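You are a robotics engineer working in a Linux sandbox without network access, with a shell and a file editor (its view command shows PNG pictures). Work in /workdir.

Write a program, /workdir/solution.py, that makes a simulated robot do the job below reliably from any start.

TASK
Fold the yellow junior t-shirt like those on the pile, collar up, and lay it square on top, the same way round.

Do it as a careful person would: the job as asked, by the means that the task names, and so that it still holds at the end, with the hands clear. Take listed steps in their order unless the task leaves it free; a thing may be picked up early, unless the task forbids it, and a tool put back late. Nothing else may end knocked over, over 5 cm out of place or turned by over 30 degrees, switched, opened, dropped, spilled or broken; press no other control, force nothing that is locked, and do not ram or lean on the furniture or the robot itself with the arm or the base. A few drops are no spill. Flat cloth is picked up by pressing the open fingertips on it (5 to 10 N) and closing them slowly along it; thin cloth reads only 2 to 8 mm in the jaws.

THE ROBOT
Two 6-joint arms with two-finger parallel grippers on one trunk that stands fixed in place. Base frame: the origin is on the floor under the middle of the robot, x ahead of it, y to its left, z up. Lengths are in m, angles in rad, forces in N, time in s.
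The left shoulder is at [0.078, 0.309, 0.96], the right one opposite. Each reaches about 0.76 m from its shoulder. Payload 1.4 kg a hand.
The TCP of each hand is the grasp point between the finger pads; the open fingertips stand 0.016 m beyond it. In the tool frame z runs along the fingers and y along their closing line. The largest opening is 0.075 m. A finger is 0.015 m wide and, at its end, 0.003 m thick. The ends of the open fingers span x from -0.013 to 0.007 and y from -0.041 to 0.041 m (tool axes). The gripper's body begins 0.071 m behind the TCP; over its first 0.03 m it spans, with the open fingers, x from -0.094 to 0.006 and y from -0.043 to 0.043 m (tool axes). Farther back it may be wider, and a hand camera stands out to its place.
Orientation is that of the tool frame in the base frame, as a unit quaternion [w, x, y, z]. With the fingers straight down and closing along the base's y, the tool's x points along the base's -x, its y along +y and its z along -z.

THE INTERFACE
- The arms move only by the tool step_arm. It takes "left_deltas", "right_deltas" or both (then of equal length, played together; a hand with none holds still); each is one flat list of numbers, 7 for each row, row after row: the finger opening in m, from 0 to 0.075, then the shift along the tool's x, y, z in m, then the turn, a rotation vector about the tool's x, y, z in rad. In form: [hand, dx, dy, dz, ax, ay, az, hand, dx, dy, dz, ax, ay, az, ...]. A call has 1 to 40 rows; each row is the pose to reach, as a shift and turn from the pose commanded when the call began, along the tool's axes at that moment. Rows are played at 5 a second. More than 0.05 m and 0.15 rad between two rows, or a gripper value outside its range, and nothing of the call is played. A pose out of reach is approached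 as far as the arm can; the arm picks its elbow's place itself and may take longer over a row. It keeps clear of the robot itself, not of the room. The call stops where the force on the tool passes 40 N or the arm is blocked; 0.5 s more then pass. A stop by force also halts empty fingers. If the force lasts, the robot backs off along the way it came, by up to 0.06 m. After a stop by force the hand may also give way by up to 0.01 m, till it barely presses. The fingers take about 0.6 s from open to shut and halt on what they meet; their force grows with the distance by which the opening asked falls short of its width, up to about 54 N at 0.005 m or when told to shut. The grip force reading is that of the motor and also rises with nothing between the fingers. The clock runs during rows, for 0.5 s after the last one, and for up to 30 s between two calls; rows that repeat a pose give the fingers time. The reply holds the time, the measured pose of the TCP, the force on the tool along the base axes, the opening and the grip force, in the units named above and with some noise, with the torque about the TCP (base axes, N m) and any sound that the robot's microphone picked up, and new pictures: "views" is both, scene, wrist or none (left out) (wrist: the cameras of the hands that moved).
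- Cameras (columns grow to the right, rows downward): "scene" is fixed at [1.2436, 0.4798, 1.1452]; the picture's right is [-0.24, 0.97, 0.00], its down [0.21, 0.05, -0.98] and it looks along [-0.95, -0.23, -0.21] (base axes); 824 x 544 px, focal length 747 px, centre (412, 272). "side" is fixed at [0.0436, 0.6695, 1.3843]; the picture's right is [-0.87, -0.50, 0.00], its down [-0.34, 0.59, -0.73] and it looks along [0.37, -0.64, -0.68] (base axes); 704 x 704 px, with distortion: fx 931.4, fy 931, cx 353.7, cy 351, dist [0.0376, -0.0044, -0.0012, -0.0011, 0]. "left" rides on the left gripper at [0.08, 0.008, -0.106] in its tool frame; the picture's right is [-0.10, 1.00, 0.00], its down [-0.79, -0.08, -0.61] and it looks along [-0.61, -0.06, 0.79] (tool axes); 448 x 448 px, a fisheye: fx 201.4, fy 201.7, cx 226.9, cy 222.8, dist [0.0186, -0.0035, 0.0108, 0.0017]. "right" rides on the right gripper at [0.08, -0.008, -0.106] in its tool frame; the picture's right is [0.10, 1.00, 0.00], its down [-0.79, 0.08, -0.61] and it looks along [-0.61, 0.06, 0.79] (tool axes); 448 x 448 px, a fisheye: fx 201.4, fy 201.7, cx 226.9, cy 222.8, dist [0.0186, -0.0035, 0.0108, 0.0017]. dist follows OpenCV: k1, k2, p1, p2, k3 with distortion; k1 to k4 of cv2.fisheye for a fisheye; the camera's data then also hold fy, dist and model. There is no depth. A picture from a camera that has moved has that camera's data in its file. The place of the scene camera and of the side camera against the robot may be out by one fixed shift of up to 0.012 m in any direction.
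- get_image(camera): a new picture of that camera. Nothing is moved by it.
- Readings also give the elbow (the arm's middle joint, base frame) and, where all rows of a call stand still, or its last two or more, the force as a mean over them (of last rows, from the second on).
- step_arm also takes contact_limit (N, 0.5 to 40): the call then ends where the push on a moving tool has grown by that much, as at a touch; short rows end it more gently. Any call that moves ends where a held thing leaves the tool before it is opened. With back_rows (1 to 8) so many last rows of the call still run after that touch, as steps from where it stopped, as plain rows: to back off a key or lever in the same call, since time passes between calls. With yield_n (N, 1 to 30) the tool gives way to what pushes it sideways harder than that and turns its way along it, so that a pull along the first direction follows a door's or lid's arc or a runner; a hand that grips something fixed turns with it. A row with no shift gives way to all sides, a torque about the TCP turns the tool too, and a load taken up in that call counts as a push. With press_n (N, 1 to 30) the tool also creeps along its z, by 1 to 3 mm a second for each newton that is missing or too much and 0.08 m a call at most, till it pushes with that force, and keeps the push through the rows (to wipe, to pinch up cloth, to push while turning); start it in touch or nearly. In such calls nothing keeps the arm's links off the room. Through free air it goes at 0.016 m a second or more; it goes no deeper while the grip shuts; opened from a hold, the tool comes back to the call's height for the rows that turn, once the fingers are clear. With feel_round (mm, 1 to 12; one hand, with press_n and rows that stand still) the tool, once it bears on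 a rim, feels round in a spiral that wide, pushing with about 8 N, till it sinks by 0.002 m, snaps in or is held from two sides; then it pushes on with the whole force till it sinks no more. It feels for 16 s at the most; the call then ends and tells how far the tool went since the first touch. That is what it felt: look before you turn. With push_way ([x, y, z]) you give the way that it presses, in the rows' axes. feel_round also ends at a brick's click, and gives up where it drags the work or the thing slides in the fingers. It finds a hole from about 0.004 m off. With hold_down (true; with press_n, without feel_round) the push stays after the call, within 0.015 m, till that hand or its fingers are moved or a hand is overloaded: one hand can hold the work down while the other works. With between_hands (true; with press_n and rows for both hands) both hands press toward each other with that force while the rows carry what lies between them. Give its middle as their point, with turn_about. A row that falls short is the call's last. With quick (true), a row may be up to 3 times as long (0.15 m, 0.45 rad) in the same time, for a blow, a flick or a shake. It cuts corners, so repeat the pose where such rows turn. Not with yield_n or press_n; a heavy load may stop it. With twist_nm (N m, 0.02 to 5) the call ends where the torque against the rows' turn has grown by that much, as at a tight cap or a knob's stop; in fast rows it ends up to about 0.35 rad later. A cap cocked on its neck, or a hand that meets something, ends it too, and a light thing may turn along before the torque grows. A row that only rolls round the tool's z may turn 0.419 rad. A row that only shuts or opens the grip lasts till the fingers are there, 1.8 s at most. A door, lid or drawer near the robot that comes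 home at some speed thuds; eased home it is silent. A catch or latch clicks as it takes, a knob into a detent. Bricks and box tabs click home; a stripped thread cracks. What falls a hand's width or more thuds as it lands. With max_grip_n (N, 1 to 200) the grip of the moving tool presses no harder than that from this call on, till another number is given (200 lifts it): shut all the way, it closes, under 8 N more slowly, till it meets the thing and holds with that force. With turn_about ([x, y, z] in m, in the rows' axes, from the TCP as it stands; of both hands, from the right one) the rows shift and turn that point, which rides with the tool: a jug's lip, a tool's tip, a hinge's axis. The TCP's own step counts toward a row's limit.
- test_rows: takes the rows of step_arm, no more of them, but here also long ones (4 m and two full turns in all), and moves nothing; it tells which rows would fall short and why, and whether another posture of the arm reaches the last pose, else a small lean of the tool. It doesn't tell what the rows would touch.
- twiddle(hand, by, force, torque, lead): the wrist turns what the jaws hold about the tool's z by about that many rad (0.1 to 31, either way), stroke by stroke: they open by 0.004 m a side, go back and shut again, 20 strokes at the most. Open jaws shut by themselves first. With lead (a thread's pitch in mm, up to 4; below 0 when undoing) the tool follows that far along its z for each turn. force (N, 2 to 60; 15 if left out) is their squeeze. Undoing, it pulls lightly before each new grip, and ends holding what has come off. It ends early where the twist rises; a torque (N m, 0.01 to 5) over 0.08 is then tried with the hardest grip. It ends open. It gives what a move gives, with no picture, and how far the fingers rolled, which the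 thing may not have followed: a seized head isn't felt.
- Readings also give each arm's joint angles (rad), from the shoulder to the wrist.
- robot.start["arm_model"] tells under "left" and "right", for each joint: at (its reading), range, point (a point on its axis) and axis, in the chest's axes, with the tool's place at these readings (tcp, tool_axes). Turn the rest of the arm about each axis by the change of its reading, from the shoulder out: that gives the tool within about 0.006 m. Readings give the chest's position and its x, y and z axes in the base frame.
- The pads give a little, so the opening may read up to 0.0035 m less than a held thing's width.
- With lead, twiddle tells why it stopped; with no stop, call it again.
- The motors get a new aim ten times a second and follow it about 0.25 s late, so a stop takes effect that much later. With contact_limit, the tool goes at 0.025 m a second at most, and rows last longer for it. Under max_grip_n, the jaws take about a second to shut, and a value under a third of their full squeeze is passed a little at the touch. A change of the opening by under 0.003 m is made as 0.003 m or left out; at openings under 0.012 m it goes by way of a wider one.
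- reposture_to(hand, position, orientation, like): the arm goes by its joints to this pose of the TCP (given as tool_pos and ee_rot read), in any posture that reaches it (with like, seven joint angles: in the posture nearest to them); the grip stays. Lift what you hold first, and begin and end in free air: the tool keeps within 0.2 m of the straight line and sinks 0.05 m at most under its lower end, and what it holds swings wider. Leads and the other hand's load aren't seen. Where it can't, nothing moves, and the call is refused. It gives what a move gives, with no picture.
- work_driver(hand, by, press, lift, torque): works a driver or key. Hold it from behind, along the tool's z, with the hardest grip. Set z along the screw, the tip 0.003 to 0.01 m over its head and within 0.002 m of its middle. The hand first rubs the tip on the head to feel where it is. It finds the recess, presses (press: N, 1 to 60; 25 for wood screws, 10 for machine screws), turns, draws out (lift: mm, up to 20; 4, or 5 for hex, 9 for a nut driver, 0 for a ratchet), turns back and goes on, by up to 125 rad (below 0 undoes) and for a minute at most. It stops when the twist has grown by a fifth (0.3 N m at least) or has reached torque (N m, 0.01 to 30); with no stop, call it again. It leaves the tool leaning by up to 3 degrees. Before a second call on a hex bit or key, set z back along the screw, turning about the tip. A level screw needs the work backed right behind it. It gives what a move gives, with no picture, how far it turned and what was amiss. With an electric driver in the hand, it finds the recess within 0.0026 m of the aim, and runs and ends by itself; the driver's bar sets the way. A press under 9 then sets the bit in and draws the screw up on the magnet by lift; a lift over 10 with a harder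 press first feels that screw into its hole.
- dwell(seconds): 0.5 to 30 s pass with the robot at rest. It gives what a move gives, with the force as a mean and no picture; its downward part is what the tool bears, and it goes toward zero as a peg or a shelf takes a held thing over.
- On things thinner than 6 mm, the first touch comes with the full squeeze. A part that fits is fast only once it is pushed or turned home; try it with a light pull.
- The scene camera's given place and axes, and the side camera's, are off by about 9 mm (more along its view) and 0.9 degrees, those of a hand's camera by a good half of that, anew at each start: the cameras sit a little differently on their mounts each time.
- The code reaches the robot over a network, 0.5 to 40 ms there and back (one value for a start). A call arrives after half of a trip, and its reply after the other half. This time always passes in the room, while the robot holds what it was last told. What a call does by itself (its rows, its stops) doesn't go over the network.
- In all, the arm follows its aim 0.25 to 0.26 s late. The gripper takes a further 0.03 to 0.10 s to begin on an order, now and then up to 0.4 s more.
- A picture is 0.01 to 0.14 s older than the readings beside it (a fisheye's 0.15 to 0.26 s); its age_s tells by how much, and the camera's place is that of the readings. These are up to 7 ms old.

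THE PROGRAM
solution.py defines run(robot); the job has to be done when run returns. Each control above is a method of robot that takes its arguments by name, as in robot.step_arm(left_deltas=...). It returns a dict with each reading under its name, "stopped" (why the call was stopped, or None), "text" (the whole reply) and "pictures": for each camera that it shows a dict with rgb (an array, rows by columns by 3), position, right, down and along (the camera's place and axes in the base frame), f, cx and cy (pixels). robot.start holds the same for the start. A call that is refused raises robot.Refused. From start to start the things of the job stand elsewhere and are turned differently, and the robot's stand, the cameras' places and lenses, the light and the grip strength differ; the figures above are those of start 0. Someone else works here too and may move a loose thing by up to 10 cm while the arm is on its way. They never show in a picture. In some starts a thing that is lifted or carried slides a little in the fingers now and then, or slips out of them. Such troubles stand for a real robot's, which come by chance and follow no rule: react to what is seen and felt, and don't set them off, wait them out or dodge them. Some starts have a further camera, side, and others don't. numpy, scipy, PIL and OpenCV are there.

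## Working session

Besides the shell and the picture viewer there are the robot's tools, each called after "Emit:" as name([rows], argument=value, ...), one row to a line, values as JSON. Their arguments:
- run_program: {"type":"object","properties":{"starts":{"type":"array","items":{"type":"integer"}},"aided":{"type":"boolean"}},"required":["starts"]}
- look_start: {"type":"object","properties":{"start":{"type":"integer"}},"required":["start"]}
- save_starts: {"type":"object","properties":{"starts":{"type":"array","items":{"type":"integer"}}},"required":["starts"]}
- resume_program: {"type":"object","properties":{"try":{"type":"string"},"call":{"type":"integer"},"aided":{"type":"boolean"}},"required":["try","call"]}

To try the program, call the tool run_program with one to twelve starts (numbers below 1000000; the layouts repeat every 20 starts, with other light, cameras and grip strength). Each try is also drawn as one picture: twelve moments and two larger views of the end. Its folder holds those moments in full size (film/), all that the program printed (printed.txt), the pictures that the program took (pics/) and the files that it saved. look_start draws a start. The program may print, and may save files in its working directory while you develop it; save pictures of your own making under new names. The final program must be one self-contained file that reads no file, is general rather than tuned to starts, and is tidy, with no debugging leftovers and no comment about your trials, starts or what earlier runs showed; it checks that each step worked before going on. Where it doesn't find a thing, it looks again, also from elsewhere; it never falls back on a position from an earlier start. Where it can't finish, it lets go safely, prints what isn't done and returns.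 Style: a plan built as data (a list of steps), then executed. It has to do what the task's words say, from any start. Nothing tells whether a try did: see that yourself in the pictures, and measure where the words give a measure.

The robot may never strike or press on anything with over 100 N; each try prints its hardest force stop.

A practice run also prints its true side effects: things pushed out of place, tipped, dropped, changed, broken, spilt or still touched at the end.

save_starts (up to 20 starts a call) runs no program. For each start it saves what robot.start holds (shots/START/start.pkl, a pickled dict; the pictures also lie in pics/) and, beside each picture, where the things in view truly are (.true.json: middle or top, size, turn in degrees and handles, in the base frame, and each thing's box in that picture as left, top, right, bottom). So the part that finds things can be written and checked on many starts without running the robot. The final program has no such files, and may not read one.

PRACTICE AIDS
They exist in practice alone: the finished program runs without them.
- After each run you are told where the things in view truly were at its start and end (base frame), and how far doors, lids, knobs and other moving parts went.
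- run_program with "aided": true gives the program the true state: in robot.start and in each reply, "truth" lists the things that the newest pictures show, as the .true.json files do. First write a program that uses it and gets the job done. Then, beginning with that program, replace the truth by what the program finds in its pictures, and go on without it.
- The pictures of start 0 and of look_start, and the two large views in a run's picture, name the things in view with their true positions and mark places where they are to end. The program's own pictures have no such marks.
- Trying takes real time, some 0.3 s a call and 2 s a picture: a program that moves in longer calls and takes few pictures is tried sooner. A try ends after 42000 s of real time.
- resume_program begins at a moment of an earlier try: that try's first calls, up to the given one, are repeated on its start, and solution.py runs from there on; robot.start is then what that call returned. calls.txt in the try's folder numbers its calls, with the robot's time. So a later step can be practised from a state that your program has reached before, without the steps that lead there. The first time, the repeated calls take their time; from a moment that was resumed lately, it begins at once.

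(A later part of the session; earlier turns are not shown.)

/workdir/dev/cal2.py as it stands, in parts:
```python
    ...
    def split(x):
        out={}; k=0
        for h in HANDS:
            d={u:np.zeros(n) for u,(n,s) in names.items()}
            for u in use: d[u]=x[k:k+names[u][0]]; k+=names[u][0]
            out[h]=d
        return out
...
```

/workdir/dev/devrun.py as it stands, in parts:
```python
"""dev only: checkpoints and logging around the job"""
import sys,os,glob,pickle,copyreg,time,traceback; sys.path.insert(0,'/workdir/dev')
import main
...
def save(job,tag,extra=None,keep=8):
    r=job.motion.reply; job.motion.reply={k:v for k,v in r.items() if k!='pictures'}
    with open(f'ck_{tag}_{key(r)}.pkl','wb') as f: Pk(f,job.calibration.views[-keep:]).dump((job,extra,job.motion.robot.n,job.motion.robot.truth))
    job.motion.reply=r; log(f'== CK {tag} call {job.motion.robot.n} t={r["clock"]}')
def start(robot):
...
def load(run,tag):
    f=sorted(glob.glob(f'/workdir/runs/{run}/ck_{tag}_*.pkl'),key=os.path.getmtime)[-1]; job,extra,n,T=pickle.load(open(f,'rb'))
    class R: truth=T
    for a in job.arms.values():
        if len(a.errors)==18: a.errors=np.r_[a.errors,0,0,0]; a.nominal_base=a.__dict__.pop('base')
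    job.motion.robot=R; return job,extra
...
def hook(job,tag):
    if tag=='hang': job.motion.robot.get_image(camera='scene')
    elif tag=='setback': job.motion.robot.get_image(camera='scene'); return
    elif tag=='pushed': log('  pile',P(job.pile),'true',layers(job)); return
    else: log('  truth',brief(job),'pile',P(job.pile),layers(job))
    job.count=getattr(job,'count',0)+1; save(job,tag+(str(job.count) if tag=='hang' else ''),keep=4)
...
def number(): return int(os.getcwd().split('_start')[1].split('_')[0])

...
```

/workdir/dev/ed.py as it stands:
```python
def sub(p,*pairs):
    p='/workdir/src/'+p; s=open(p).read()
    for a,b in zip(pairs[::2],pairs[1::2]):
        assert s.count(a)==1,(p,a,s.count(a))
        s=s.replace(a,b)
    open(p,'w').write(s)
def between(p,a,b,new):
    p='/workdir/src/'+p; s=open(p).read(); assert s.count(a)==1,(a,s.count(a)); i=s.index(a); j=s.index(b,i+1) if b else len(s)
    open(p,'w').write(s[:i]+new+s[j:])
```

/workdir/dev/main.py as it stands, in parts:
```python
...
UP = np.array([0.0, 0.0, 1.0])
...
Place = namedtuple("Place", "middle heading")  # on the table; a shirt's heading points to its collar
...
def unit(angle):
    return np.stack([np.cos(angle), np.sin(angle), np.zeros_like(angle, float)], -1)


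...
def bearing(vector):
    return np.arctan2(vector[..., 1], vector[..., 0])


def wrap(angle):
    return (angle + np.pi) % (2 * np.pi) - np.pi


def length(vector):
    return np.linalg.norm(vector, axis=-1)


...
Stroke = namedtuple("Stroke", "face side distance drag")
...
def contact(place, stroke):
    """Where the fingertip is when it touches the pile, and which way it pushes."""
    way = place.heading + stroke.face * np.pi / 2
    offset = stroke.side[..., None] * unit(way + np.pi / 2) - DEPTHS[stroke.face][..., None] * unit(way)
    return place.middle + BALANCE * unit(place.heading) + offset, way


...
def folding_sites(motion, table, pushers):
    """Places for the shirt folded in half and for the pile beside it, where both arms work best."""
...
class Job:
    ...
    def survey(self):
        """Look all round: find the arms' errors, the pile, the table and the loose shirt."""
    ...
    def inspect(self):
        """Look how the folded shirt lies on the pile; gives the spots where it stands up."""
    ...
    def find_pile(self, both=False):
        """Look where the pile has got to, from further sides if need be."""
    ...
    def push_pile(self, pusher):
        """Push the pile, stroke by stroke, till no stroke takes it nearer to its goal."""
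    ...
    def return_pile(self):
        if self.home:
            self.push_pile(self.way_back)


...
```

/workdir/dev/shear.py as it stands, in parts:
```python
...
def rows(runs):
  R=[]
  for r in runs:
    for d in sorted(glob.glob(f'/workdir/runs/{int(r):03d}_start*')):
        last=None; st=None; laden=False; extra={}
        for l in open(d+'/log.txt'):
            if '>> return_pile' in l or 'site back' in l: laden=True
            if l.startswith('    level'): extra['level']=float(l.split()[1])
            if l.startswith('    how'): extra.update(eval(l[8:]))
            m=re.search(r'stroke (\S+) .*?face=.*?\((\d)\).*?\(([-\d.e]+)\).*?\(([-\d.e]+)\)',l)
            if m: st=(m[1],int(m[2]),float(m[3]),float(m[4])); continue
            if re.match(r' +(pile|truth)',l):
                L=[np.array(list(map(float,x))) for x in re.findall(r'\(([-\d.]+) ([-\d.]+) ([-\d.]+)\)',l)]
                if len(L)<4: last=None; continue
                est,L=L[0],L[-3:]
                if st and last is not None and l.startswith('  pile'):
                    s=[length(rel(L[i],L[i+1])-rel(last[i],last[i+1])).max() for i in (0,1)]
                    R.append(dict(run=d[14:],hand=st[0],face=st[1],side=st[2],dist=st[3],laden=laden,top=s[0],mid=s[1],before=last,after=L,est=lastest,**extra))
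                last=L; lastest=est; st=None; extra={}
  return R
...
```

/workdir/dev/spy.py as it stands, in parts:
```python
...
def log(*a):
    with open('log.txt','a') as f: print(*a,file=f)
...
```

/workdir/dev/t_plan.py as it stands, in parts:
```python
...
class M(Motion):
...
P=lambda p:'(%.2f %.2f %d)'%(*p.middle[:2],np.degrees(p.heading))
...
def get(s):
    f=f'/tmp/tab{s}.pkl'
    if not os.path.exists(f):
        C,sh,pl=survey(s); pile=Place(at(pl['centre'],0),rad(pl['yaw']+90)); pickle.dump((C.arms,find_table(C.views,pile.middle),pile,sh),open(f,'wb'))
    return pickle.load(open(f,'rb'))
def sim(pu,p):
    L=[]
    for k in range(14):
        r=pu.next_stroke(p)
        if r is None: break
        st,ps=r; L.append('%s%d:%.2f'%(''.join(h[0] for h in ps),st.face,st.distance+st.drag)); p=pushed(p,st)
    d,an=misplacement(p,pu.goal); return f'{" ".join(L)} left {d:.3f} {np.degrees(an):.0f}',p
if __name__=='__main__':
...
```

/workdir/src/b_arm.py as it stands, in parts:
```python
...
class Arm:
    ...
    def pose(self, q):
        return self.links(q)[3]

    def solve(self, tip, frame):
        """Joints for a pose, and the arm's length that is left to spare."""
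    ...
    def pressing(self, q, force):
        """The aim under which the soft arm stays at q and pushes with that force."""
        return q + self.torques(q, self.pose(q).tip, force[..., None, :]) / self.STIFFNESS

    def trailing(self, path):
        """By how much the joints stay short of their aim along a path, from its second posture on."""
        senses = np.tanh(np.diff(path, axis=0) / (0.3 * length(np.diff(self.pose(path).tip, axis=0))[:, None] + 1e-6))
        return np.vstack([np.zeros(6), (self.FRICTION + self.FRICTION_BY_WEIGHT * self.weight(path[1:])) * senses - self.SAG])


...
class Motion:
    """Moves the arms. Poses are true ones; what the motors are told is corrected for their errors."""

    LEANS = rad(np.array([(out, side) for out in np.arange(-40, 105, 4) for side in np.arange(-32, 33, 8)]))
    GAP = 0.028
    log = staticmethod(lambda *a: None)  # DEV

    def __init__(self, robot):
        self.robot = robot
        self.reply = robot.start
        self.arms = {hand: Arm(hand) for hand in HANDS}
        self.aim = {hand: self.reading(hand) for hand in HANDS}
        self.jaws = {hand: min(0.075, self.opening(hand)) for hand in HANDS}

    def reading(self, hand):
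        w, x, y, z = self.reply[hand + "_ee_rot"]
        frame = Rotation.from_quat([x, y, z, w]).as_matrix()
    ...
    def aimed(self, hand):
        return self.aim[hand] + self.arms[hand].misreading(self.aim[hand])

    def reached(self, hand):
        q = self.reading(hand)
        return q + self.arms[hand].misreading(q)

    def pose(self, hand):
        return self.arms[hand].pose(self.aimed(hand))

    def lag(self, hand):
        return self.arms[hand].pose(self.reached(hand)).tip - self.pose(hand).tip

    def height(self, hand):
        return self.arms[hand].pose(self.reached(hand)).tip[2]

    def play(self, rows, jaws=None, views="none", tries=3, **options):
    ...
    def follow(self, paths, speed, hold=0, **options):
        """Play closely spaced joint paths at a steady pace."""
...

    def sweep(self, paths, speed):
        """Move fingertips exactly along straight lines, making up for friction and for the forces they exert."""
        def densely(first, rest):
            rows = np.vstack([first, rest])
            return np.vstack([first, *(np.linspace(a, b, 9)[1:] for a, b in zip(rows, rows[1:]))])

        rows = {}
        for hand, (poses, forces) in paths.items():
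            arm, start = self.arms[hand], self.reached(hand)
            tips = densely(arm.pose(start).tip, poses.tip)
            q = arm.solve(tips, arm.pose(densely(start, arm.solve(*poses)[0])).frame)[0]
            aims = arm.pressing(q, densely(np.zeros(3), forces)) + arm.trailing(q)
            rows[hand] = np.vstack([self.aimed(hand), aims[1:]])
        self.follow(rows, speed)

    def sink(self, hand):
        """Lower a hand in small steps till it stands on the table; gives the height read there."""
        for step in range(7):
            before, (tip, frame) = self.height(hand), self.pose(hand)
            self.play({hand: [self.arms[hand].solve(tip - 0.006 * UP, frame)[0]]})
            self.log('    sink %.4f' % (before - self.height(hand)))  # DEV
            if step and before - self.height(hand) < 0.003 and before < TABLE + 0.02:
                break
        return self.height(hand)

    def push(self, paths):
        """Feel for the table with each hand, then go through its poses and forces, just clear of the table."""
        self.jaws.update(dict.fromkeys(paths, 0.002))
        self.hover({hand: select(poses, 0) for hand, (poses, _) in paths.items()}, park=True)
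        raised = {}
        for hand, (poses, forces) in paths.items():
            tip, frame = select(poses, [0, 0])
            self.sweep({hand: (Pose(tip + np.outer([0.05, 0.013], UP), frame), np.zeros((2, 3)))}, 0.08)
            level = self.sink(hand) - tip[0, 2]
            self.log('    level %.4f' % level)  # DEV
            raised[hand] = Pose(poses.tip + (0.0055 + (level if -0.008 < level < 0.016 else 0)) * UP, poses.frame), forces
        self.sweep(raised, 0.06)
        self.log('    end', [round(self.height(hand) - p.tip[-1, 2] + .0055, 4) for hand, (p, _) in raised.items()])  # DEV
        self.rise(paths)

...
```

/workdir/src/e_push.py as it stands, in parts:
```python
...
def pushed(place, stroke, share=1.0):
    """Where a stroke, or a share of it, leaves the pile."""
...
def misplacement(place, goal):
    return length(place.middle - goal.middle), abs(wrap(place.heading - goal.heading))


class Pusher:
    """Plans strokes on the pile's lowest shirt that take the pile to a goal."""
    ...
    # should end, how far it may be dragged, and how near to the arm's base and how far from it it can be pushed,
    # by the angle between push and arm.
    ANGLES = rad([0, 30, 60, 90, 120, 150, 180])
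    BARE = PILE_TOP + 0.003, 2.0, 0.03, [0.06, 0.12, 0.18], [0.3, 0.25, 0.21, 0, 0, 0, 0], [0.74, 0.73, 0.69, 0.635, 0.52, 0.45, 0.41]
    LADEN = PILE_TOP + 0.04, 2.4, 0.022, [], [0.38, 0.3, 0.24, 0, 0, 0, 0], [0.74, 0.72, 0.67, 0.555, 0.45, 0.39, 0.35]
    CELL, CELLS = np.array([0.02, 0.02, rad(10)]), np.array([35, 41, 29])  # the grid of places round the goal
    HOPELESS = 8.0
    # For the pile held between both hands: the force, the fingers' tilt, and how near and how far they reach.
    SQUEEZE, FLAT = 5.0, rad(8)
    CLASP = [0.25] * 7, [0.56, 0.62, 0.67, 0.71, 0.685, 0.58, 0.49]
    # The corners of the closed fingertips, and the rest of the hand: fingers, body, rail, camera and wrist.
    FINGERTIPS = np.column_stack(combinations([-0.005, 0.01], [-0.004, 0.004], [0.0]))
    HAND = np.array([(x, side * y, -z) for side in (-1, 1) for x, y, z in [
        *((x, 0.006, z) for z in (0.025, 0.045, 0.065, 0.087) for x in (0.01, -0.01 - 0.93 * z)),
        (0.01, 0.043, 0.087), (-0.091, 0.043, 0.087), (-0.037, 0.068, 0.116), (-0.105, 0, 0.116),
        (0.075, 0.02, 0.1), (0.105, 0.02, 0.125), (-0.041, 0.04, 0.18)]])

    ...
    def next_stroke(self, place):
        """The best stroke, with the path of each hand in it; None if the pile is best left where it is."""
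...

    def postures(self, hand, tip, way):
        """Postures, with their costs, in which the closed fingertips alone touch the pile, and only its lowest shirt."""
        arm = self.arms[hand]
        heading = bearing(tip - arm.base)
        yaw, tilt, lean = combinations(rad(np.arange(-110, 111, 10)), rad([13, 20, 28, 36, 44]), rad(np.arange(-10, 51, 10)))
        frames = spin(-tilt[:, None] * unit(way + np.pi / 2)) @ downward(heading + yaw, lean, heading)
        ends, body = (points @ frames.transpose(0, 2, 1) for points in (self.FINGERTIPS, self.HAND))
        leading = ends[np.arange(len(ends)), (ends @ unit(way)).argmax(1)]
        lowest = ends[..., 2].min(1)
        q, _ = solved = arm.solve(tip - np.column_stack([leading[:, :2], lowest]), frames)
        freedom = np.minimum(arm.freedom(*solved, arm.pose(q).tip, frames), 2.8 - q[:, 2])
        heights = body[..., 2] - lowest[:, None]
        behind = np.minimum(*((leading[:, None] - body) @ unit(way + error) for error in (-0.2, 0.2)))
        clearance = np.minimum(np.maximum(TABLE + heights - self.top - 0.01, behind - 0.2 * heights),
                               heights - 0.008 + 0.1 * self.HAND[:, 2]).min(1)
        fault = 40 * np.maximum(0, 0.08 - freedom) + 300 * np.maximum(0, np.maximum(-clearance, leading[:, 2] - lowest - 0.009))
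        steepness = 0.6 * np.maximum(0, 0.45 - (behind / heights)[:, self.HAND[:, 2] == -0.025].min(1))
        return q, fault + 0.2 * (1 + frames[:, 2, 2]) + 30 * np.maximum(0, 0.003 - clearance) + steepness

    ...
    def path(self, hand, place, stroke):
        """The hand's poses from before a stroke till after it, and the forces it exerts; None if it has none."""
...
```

View /workdir/v/s.png

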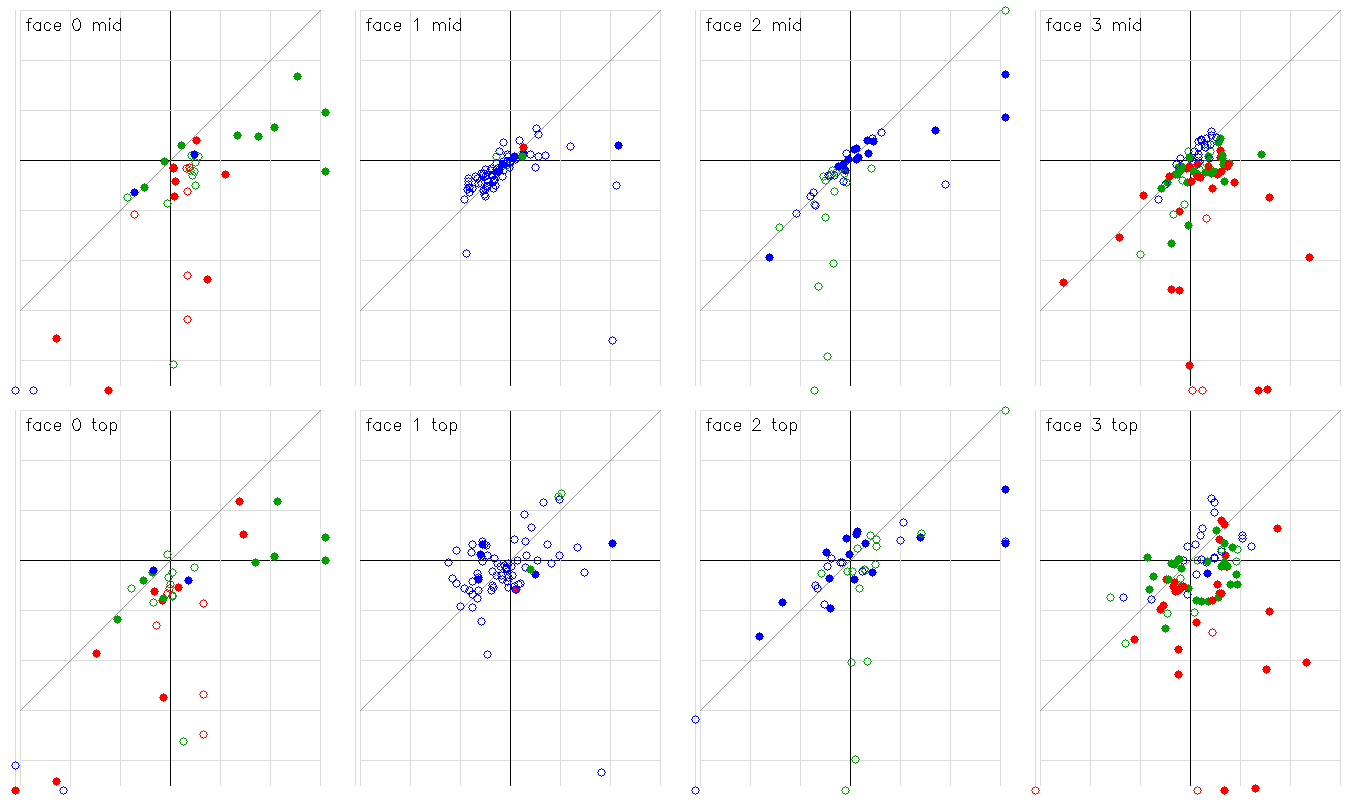

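```bash
cd /workdir/dev; cp -r ../src src_085; cat > /tmp/e1.py <<'EOF'
from ed import *
between('b_arm.py','    def sweep(','    def sink(','''    def sweep(self, paths, speed, steer=0.0):
        """Move fingertips exactly from pose to pose, making up for friction, for the forces they exert,
        and for that share of their drift along each axis."""
        last = {hand: (self.reached(hand), np.zeros(3)) for hand in paths}
        drifts = {hand: np.zeros(3) for hand in paths}
        for stops in zip(*(zip(*poses, forces) for poses, forces in paths.values())):
            rows = {}
            for hand, (tip, frame, force) in zip(paths, stops):
                arm, (start, before) = self.arms[hand], last[hand]
                end = arm.solve(tip - drifts[hand], frame)[0]
                q = arm.solve(np.linspace(arm.pose(start).tip, tip - drifts[hand], 9), arm.pose(np.linspace(start, end, 9)).frame)[0]
                aims = arm.pressing(q, np.linspace(before, force, 9)) + arm.trailing(q)
                rows[hand], last[hand] = np.vstack([self.aimed(hand), aims[1:]]), (end, force)
            self.follow(rows, speed)
            for hand, (tip, _, _) in zip(paths, stops):
                drifts[hand] = np.clip(drifts[hand] + steer * (self.tip(hand) - tip), -0.012, 0.012)
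                self.trace.append((hand, self.tip(hand), tip))  # DEV

''')
sub('b_arm.py','''    def lag(self, hand):
        return self.arms[hand].pose(self.reached(hand)).tip - self.pose(hand).tip

    def height(self, hand):
        return self.arms[hand].pose(self.reached(hand)).tip[2]
''','''    def tip(self, hand):
        return self.arms[hand].pose(self.reached(hand)).tip

    def lag(self, hand):
        return self.tip(hand) - self.pose(hand).tip

    def height(self, hand):
        return self.tip(hand)[2]
''',
"    log = staticmethod(lambda *a: None)  # DEV\n","    log = staticmethod(lambda *a: None)  # DEV\n    trace = []  # DEV\n    CLEAR = 0.003\n",
"poses.tip + (0.0055 + (level","poses.tip + (self.CLEAR + (level",
"""        self.sweep(raised, 0.06)
        self.log('    end', [round(self.height(hand) - p.tip[-1, 2] + .0055, 4) for hand, (p, _) in raised.items()])  # DEV
""","""        self.trace.clear()  # DEV
        self.sweep(raised, 0.06, 0.7 * (UP if len(paths) > 1 else 1))
        self.report(raised)  # DEV
""")
sub('e_push.py',"SQUEEZE, FLAT = 5.0, rad(8)","SQUEEZE, FLAT = 4.0, rad(8)")
EOF
PYTHONPATH=. python3 /tmp/e1.py; python3 build.py
cat >> devrun.py <<'EOF'
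def report(m,paths):
    for h,(p,f) in paths.items():
        w=bearing(p.tip[1]-p.tip[0]); T=[t for t in m.trace if t[0]==h]; e=np.array([t[1]-t[2] for t in T])
        W=bearing(np.array([f[max(1,min(k,5))] for k in range(7)])) if len(paths)==1 else np.full(7,w)
        ends=Pusher.FINGERTIPS@p.frame[3].T; lead=ends[(ends@unit(W[3])).argmax()]; z=p.frame[3][:,2]; I=lambda v:np.round(np.asarray(v)).astype(int).tolist()
        log('    how',dict(z=I(e[:6,2]*1e3),al=I((e*unit(W)).sum(1)[:6]*1e3),lead=I((lead[2]-ends[:,2].min())*1e3),tilt=I(np.degrees(np.arctan2(z@unit(W[3]),-z[2]))),lean=I(np.degrees(np.arctan2(z@unit(W[3]+np.pi/2),-z[2]))),cam=I(np.degrees(wrap(bearing(-p.frame[3][:,0]*-1)-W[3]))),end=I(T[5][1][:2]*1e3)))
Motion.report=report
EOF
cat > ../solution.py <<'EOF'
import sys; sys.path.insert(0,'/workdir/dev')
from devrun import *
import inspect,textwrap,main
def run(robot):
    if number()//20%2:
        s=textwrap.dedent(inspect.getsource(Pusher.postures))
        for a,b in (("rad([13, 20, 28, 36, 44])","rad([8, 14, 20, 28, 36])"),("for error in (-0.2, 0.2)","for error in (-0.12, 0.12)"),("behind - 0.2 * heights","behind - 0.08 * heights"),
            ("steepness = 0.6 * np.maximum(0, 0.45 - (behind / heights)[:, self.HAND[:, 2] == -0.025].min(1))","steepness = 0.3 * np.maximum(0, (behind / heights)[:, self.HAND[:, 2] == -0.025].min(1) - 0.15) + 40 * (leading[:, 2] - lowest)")):
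            assert a in s; s=s.replace(a,b)
        g=main.__dict__; exec(s,g); Pusher.postures=g['postures']
    job,_=start(robot); job.survey(); job.find_pile(); hook(job,'pushed'); log('site',P(job.pile_site))
    try: job.push_pile(Pusher(job.arms,job.table,job.pile_site,Pusher.BARE))
    except Setback as e: log(repr(e)); return
    log('site back'); job.home=1
    try: job.return_pile()
    except Setback as e: log(repr(e))
EOF
cat > t_var.py <<'EOF'
from t_plan import *
import inspect,textwrap,main
def how(pu,p):
    L=[]
    for k in range(14):
        r=pu.next_stroke(p)
        if r is None: break
        st,ps=r; h=list(ps)[0]; po,f=ps[h]; W=bearing(f[3]); ends=Pusher.FINGERTIPS@po.frame[3].T; lead=ends[(ends@unit(W)).argmax()]; z=po.frame[3][:,2]
        L.append('%s%d:%d[t%d l%d h%d]'%(''.join(h[0] for h in ps),st.face,(st.distance+st.drag)*1e3,np.degrees(np.arctan2(z@unit(W),-z[2])),np.degrees(np.arctan2(z@unit(W+np.pi/2),-z[2])),(lead[2]-ends[:,2].min())*1e3)); p=pushed(p,st)
    d,an=misplacement(p,pu.goal); return f'{" ".join(L)} left {d:.3f} {np.degrees(an):.0f}',p
old=Pusher.postures
src=open('/workdir/solution.py').read(); code=textwrap.dedent(src[src.index("        s=textwrap"):src.index("    job,_=start")]); exec(code); new=Pusher.postures
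for s in map(int,sys.argv[1:]):
    arms,T,pile,sh=get(s); m=M(arms); pu=Pusher(arms,T,pile,Pusher.LADEN); po=Pusher(arms,T,pile,Pusher.BARE,outward=True); A,B=folding_sites(m,T,[po,pu]); ob=Pusher(arms,T,B,Pusher.BARE)
    for Pusher.postures in (old,new):
        ob.visited=[]; pu.visited=[]; o,p=how(ob,pile); print(s,'out',o,'| back',how(pu,p)[0],flush=True)
EOF
python3 t_var.py 4 6 7 3
```

```text
4 out r0:39[t48 l-22 h6] rl0:120[t5 l-9 h2] l2:73[t32 l10 h6] l2:95[t33 l17 h4] left 0.006 1 | back r0:95[t20 l-10 h6] l3:84[t47 l-6 h5] r0:18[t43 l-8 h6] left 0.010 1
4 out r0:39[t34 l-26 h3] rl0:120[t5 l-9 h2] l2:73[t12 l9 h2] l2:95[t33 l17 h4] left 0.006 1 | back r0:95[t14 l-10 h4] l3:84[t33 l-5 h4] r0:18[t37 l-23 h4] left 0.010 1
6 out rl1:180[t4 l-13 h2] l3:95[t45 l-2 h7] l2:28[t37 l22 h5] left 0.009 0 | back r0:95[t48 l-28 h5] r0:95[t45 l-14 h5] r0:18[t39 l-1 h7] left 0.008 1
6 out rl1:180[t4 l-13 h2] l3:95[t18 l1 h3] l2:28[t17 l18 h3] left 0.009 0 | back r0:95[t13 l0 h3] r0:95[t28 l0 h7] r0:18[t33 l-1 h4] left 0.008 1
7 out r1:84[t24 l-21 h6] r1:95[t24 l-29 h7] r1:39[t30 l-30 h8] l3:39[t39 l-5 h6] l2:84[t25 l21 h6] l2:62[t49 l38 h5] left 0.002 0 | back r0:51[t40 l-11 h5] r3:95[t21 l10 h6] r1:18[t42 l-13 h5] r0:28[t45 l3 h6] left 0.009 1
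7 out r1:84[t12 l-10 h3] r1:95[t10 l-9 h3] r1:39[t9 l-9 h2] l3:39[t17 l-2 h2] l2:84[t13 l19 h3] l2:62[t27 l29 h3] left 0.002 0 | back r0:51[t14 l0 h3] r3:95[t13 l0 h3] r1:18[t13 l0 h3] r0:28[t33 l6 h4] left 0.009 1
3 out r1:39[t21 l-20 h4] r1:95[t27 l-31 h7] r1:95[t32 l-32 h8] r1:95[t22 l-28 h7] r1:51[t28 l-28 h6] l3:28[t37 l-2 h6] l2:84[t34 l22 h7] l2:62[t44 l33 h5] left 0.002 0 | back r3:73[t42 l10 h5] r3:62[t47 l13 h5] r3:95[t47 l28 h5] left 0.004 3
3 out r1:39[t10 l-9 h3] r1:95[t11 l-9 h3] r1:95[t16 l-28 h3] r1:95[t11 l-18 h2] r1:51[t9 l-8 h2] l3:28[t17 l-2 h2] l2:84[t24 l30 h2] l2:62[t31 l37 h2] left 0.002 0 | back r3:73[t32 l18 h4] r3:62[t13 l0 h3] r3:95[t14 l0 h3] left 0.004 3
```

Emit:
run_program(starts=[4,24,6,26,7,27,3,23,11,31], aided=true)

```text
start 4: the program ran to its end; ended at 169 s after 83 calls; force stops 0; side effects: junior pile was pushed out of place; picture: runs/086_start4/film.png
truly, at the start (base frame, m): yellow junior t-shirt middle [0.45, 0.074, 0.77], its own corners (two of the hem, then the upper outer ends) [[0.423, 0.049, 0.742], [0.469, 0.059, 0.742], [0.532, 0.033, 0.741], [0.387, 0.146, 0.741]], the middle of its top edge [0.49, 0.125, 0.741], 20% lying open
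truly, at the end (base frame, m): yellow junior t-shirt middle [0.429, 0.082, 0.768], its own corners (two of the hem, then the upper outer ends) [[0.406, 0.058, 0.742], [0.45, 0.067, 0.741], [0.495, 0.035, 0.741], [0.383, 0.151, 0.741]], the middle of its top edge [0.488, 0.123, 0.742], 19% lying open; folded yellow t-shirt middle [0.731, 0.007, 0.792], turned -40.0 degrees; folded yellow t-shirt middle [0.73, 0.02, 0.771], turned -33.0 degrees; folded yellow t-shirt middle [0.736, 0.012, 0.75], turned -28.0 degrees

start 24: the program ran to its end; ended at 279 s after 148 calls; force stops 0; side effects: none; picture: runs/086_start24/film.png
truly, at the start (base frame, m): yellow junior t-shirt middle [0.45, 0.074, 0.77], its own corners (two of the hem, then the upper outer ends) [[0.423, 0.049, 0.742], [0.469, 0.059, 0.742], [0.532, 0.033, 0.741], [0.387, 0.146, 0.741]], the middle of its top edge [0.49, 0.125, 0.741], 20% lying open
truly, at the end (base frame, m): yellow junior t-shirt middle [0.443, 0.073, 0.766], its own corners (two of the hem, then the upper outer ends) [[0.421, 0.049, 0.742], [0.468, 0.061, 0.741], [0.526, 0.045, 0.741], [0.387, 0.146, 0.741]], the middle of its top edge [0.488, 0.125, 0.742], 22% lying open; folded yellow t-shirt middle [0.709, -0.092, 0.792], turned -42.0 degrees; folded yellow t-shirt middle [0.699, -0.083, 0.771], turned -34.0 degrees; folded yellow t-shirt middle [0.692, -0.081, 0.75], turned -28.0 degrees

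start 6: the program ran to its end; ended at 228 s after 121 calls; force stops 0; side effects: none; picture: runs/086_start6/film.png
truly, at the start (base frame, m): yellow junior t-shirt middle [0.441, 0.092, 0.77], its own corners (two of the hem, then the upper outer ends) [[0.41, 0.074, 0.742], [0.457, 0.073, 0.742], [0.513, 0.035, 0.741], [0.395, 0.176, 0.741]], the middle of its top edge [0.491, 0.134, 0.741], 21% lying open
truly, at the end (base frame, m): yellow junior t-shirt middle [0.435, 0.089, 0.766], its own corners (two of the hem, then the upper outer ends) [[0.407, 0.074, 0.742], [0.454, 0.072, 0.741], [0.497, 0.024, 0.741], [0.395, 0.176, 0.741]], the middle of its top edge [0.491, 0.134, 0.741], 21% lying open; folded yellow t-shirt middle [0.707, 0.012, 0.792], turned -45.0 degrees; folded yellow t-shirt middle [0.711, 0.002, 0.771], turned -53.0 degrees; folded yellow t-shirt middle [0.712, 0.004, 0.75], turned -57.0 degrees

start 26: the program ran to its end; ended at 218 s after 102 calls; force stops 0; side effects: none; picture: runs/086_start26/film.png
truly, at the start (base frame, m): yellow junior t-shirt middle [0.441, 0.092, 0.77], its own corners (two of the hem, then the upper outer ends) [[0.41, 0.074, 0.742], [0.457, 0.073, 0.742], [0.513, 0.035, 0.741], [0.395, 0.176, 0.741]], the middle of its top edge [0.491, 0.134, 0.741], 21% lying open
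truly, at the end (base frame, m): yellow junior t-shirt middle [0.434, 0.089, 0.767], its own corners (two of the hem, then the upper outer ends) [[0.407, 0.074, 0.742], [0.454, 0.072, 0.741], [0.495, 0.023, 0.741], [0.395, 0.176, 0.741]], the middle of its top edge [0.491, 0.134, 0.742], 21% lying open; folded yellow t-shirt middle [0.693, 0.011, 0.792], turned -59.0 degrees; folded yellow t-shirt middle [0.685, 0.004, 0.771], turned -66.0 degrees; folded yellow t-shirt middle [0.69, 0.004, 0.75], turned -66.0 degrees

start 7: the program ran to its end; ended at 256 s after 147 calls; force stops 0; side effects: none; picture: runs/086_start7/film.png
truly, at the start (base frame, m): yellow junior t-shirt middle [0.558, 0.028, 0.77], its own corners (two of the hem, then the upper outer ends) [[0.527, 0.009, 0.742], [0.574, 0.01, 0.742], [0.632, -0.026, 0.741], [0.509, 0.11, 0.741]], the middle of its top edge [0.606, 0.072, 0.741], 20% lying open; folded yellow t-shirt middle [0.557, -0.33, 0.792], turned -103.0 degrees
truly, at the end (base frame, m): yellow junior t-shirt middle [0.5, -0.009, 0.76], its own corners (two of the hem, then the upper outer ends) [[0.464, 0.026, 0.742], [0.499, -0.021, 0.741], [0.544, -0.178, 0.749], [0.545, 0.095, 0.741]], the middle of its top edge [0.591, -0.021, 0.742], 30% lying open; folded yellow t-shirt middle [0.591, -0.328, 0.792], turned -98.0 degrees; folded yellow t-shirt middle [0.589, -0.332, 0.771], turned -96.0 degrees; folded yellow t-shirt middle [0.59, -0.333, 0.75], turned -94.0 degrees

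start 27: the program ran to its end; ended at 246 s after 146 calls; force stops 0; side effects: none; picture: runs/086_start27/film.png
truly, at the start (base frame, m): yellow junior t-shirt middle [0.558, 0.028, 0.77], its own corners (two of the hem, then the upper outer ends) [[0.527, 0.009, 0.742], [0.574, 0.01, 0.742], [0.632, -0.026, 0.741], [0.509, 0.11, 0.741]], the middle of its top edge [0.606, 0.072, 0.741], 20% lying open; folded yellow t-shirt middle [0.557, -0.33, 0.792], turned -103.0 degrees; folded yellow t-shirt middle [0.555, -0.336, 0.771], turned -102.0 degrees; folded yellow t-shirt middle [0.559, -0.341, 0.75], turned -105.0 degrees
truly, at the end (base frame, m): yellow junior t-shirt middle [0.512, 0.017, 0.761], its own corners (two of the hem, then the upper outer ends) [[0.466, 0.016, 0.741], [0.519, 0.005, 0.741], [0.602, -0.078, 0.741], [0.505, 0.113, 0.741]], the middle of its top edge [0.589, 0.053, 0.742], 26% lying open; folded yellow t-shirt middle [0.568, -0.342, 0.792], turned -102.0 degrees; folded yellow t-shirt middle [0.566, -0.35, 0.771], turned -101.0 degrees; folded yellow t-shirt middle [0.569, -0.354, 0.75], turned -100.0 degrees

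start 3: the program ran to its end; ended at 454 s after 269 calls; force stops 0; side effects: none; picture: runs/086_start3/film.png
truly, at the start (base frame, m): yellow junior t-shirt middle [0.59, -0.16, 0.77], its own corners (two of the hem, then the upper outer ends) [[0.555, -0.171, 0.742], [0.601, -0.181, 0.742], [0.648, -0.231, 0.741], [0.563, -0.068, 0.741]], the middle of its top edge [0.648, -0.13, 0.741], 21% lying open; folded yellow t-shirt middle [0.514, -0.533, 0.792], turned -102.0 degrees; folded yellow t-shirt middle [0.512, -0.54, 0.771], turned -101.0 degrees
truly, at the end (base frame, m): yellow junior t-shirt middle [0.468, 0.2, 0.764], its own corners (two of the hem, then the upper outer ends) [[0.456, 0.164, 0.742], [0.496, 0.19, 0.742], [0.544, 0.187, 0.741], [0.4, 0.245, 0.741]], the middle of its top edge [0.508, 0.25, 0.741], 19% lying open; folded yellow t-shirt middle [0.502, -0.538, 0.792], turned -105.0 degrees; folded yellow t-shirt middle [0.501, -0.541, 0.771], turned -104.0 degrees; folded yellow t-shirt middle [0.507, -0.54, 0.75], turned -100.0 degrees

start 23: the program ran to its end; ended at 395 s after 248 calls; force stops 0; side effects: none; picture: runs/086_start23/film.png
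truly, at the start (base frame, m): yellow junior t-shirt middle [0.59, -0.16, 0.77], its own corners (two of the hem, then the upper outer ends) [[0.555, -0.171, 0.742], [0.601, -0.181, 0.742], [0.648, -0.231, 0.741], [0.563, -0.068, 0.741]], the middle of its top edge [0.648, -0.13, 0.741], 21% lying open; folded yellow t-shirt middle [0.514, -0.533, 0.792], turned -102.0 degrees; folded yellow t-shirt middle [0.512, -0.54, 0.771], turned -101.0 degrees; folded yellow t-shirt middle [0.517, -0.545, 0.75], turned -103.0 degrees
truly, at the end (base frame, m): yellow junior t-shirt middle [0.487, 0.094, 0.767], its own corners (two of the hem, then the upper outer ends) [[0.466, 0.067, 0.741], [0.509, 0.068, 0.741], [0.551, 0.045, 0.741], [0.452, 0.161, 0.741]], the middle of its top edge [0.548, 0.12, 0.743], 19% lying open; folded yellow t-shirt middle [0.526, -0.53, 0.792], turned -104.0 degrees; folded yellow t-shirt middle [0.526, -0.535, 0.771], turned -103.0 degrees; folded yellow t-shirt middle [0.52, -0.531, 0.75], turned -105.0 degrees

start 11: the program ran to its end; ended at 280 s after 163 calls; force stops 0; side effects: none; picture: runs/086_start11/film.png
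truly, at the start (base frame, m): yellow junior t-shirt middle [0.518, -0.159, 0.77], its own corners (two of the hem, then the upper outer ends) [[0.483, -0.168, 0.742], [0.528, -0.18, 0.742], [0.573, -0.231, 0.741], [0.493, -0.066, 0.741]], the middle of its top edge [0.577, -0.13, 0.741], 21% lying open; folded yellow t-shirt middle [0.543, -0.444, 0.792], turned -59.0 degrees; folded yellow t-shirt middle [0.541, -0.449, 0.771], turned -58.0 degrees; folded yellow t-shirt middle [0.549, -0.45, 0.75], turned -61.0 degrees
truly, at the end (base frame, m): yellow junior t-shirt middle [0.411, 0.004, 0.762], its own corners (two of the hem, then the upper outer ends) [[0.412, -0.035, 0.742], [0.45, -0.001, 0.741], [0.508, 0.037, 0.746], [0.343, 0.034, 0.741]], the middle of its top edge [0.44, 0.063, 0.742], 22% lying open; folded yellow t-shirt middle [0.535, -0.447, 0.792], turned -57.0 degrees; folded yellow t-shirt middle [0.533, -0.451, 0.771], turned -57.0 degrees; folded yellow t-shirt middle [0.535, -0.449, 0.75], turned -60.0 degrees; junior price sign middle [0.95, -0.57, 0.805], turned -90.0 degrees

start 31: the program ran to its end; ended at 301 s after 170 calls; force stops 0; side effects: none; picture: runs/086_start31/film.png
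truly, at the start (base frame, m): yellow junior t-shirt middle [0.518, -0.159, 0.77], its own corners (two of the hem, then the upper outer ends) [[0.483, -0.168, 0.742], [0.528, -0.18, 0.742], [0.573, -0.231, 0.741], [0.493, -0.066, 0.741]], the middle of its top edge [0.577, -0.13, 0.741], 21% lying open; folded yellow t-shirt middle [0.543, -0.444, 0.792], turned -59.0 degrees; folded yellow t-shirt middle [0.541, -0.449, 0.771], turned -58.0 degrees; folded yellow t-shirt middle [0.549, -0.45, 0.75], turned -61.0 degrees
truly, at the end (base frame, m): yellow junior t-shirt middle [0.406, 0.017, 0.765], its own corners (two of the hem, then the upper outer ends) [[0.411, -0.029, 0.742], [0.442, 0.009, 0.741], [0.502, 0.097, 0.747], [0.335, 0.031, 0.741]], the middle of its top edge [0.428, 0.07, 0.742], 21% lying open; folded yellow t-shirt middle [0.549, -0.445, 0.792], turned -63.0 degrees; folded yellow t-shirt middle [0.55, -0.448, 0.771], turned -63.0 degrees; folded yellow t-shirt middle [0.549, -0.446, 0.75], turned -62.0 degrees; junior price sign middle [0.95, -0.57, 0.805], turned -90.0 degrees
```

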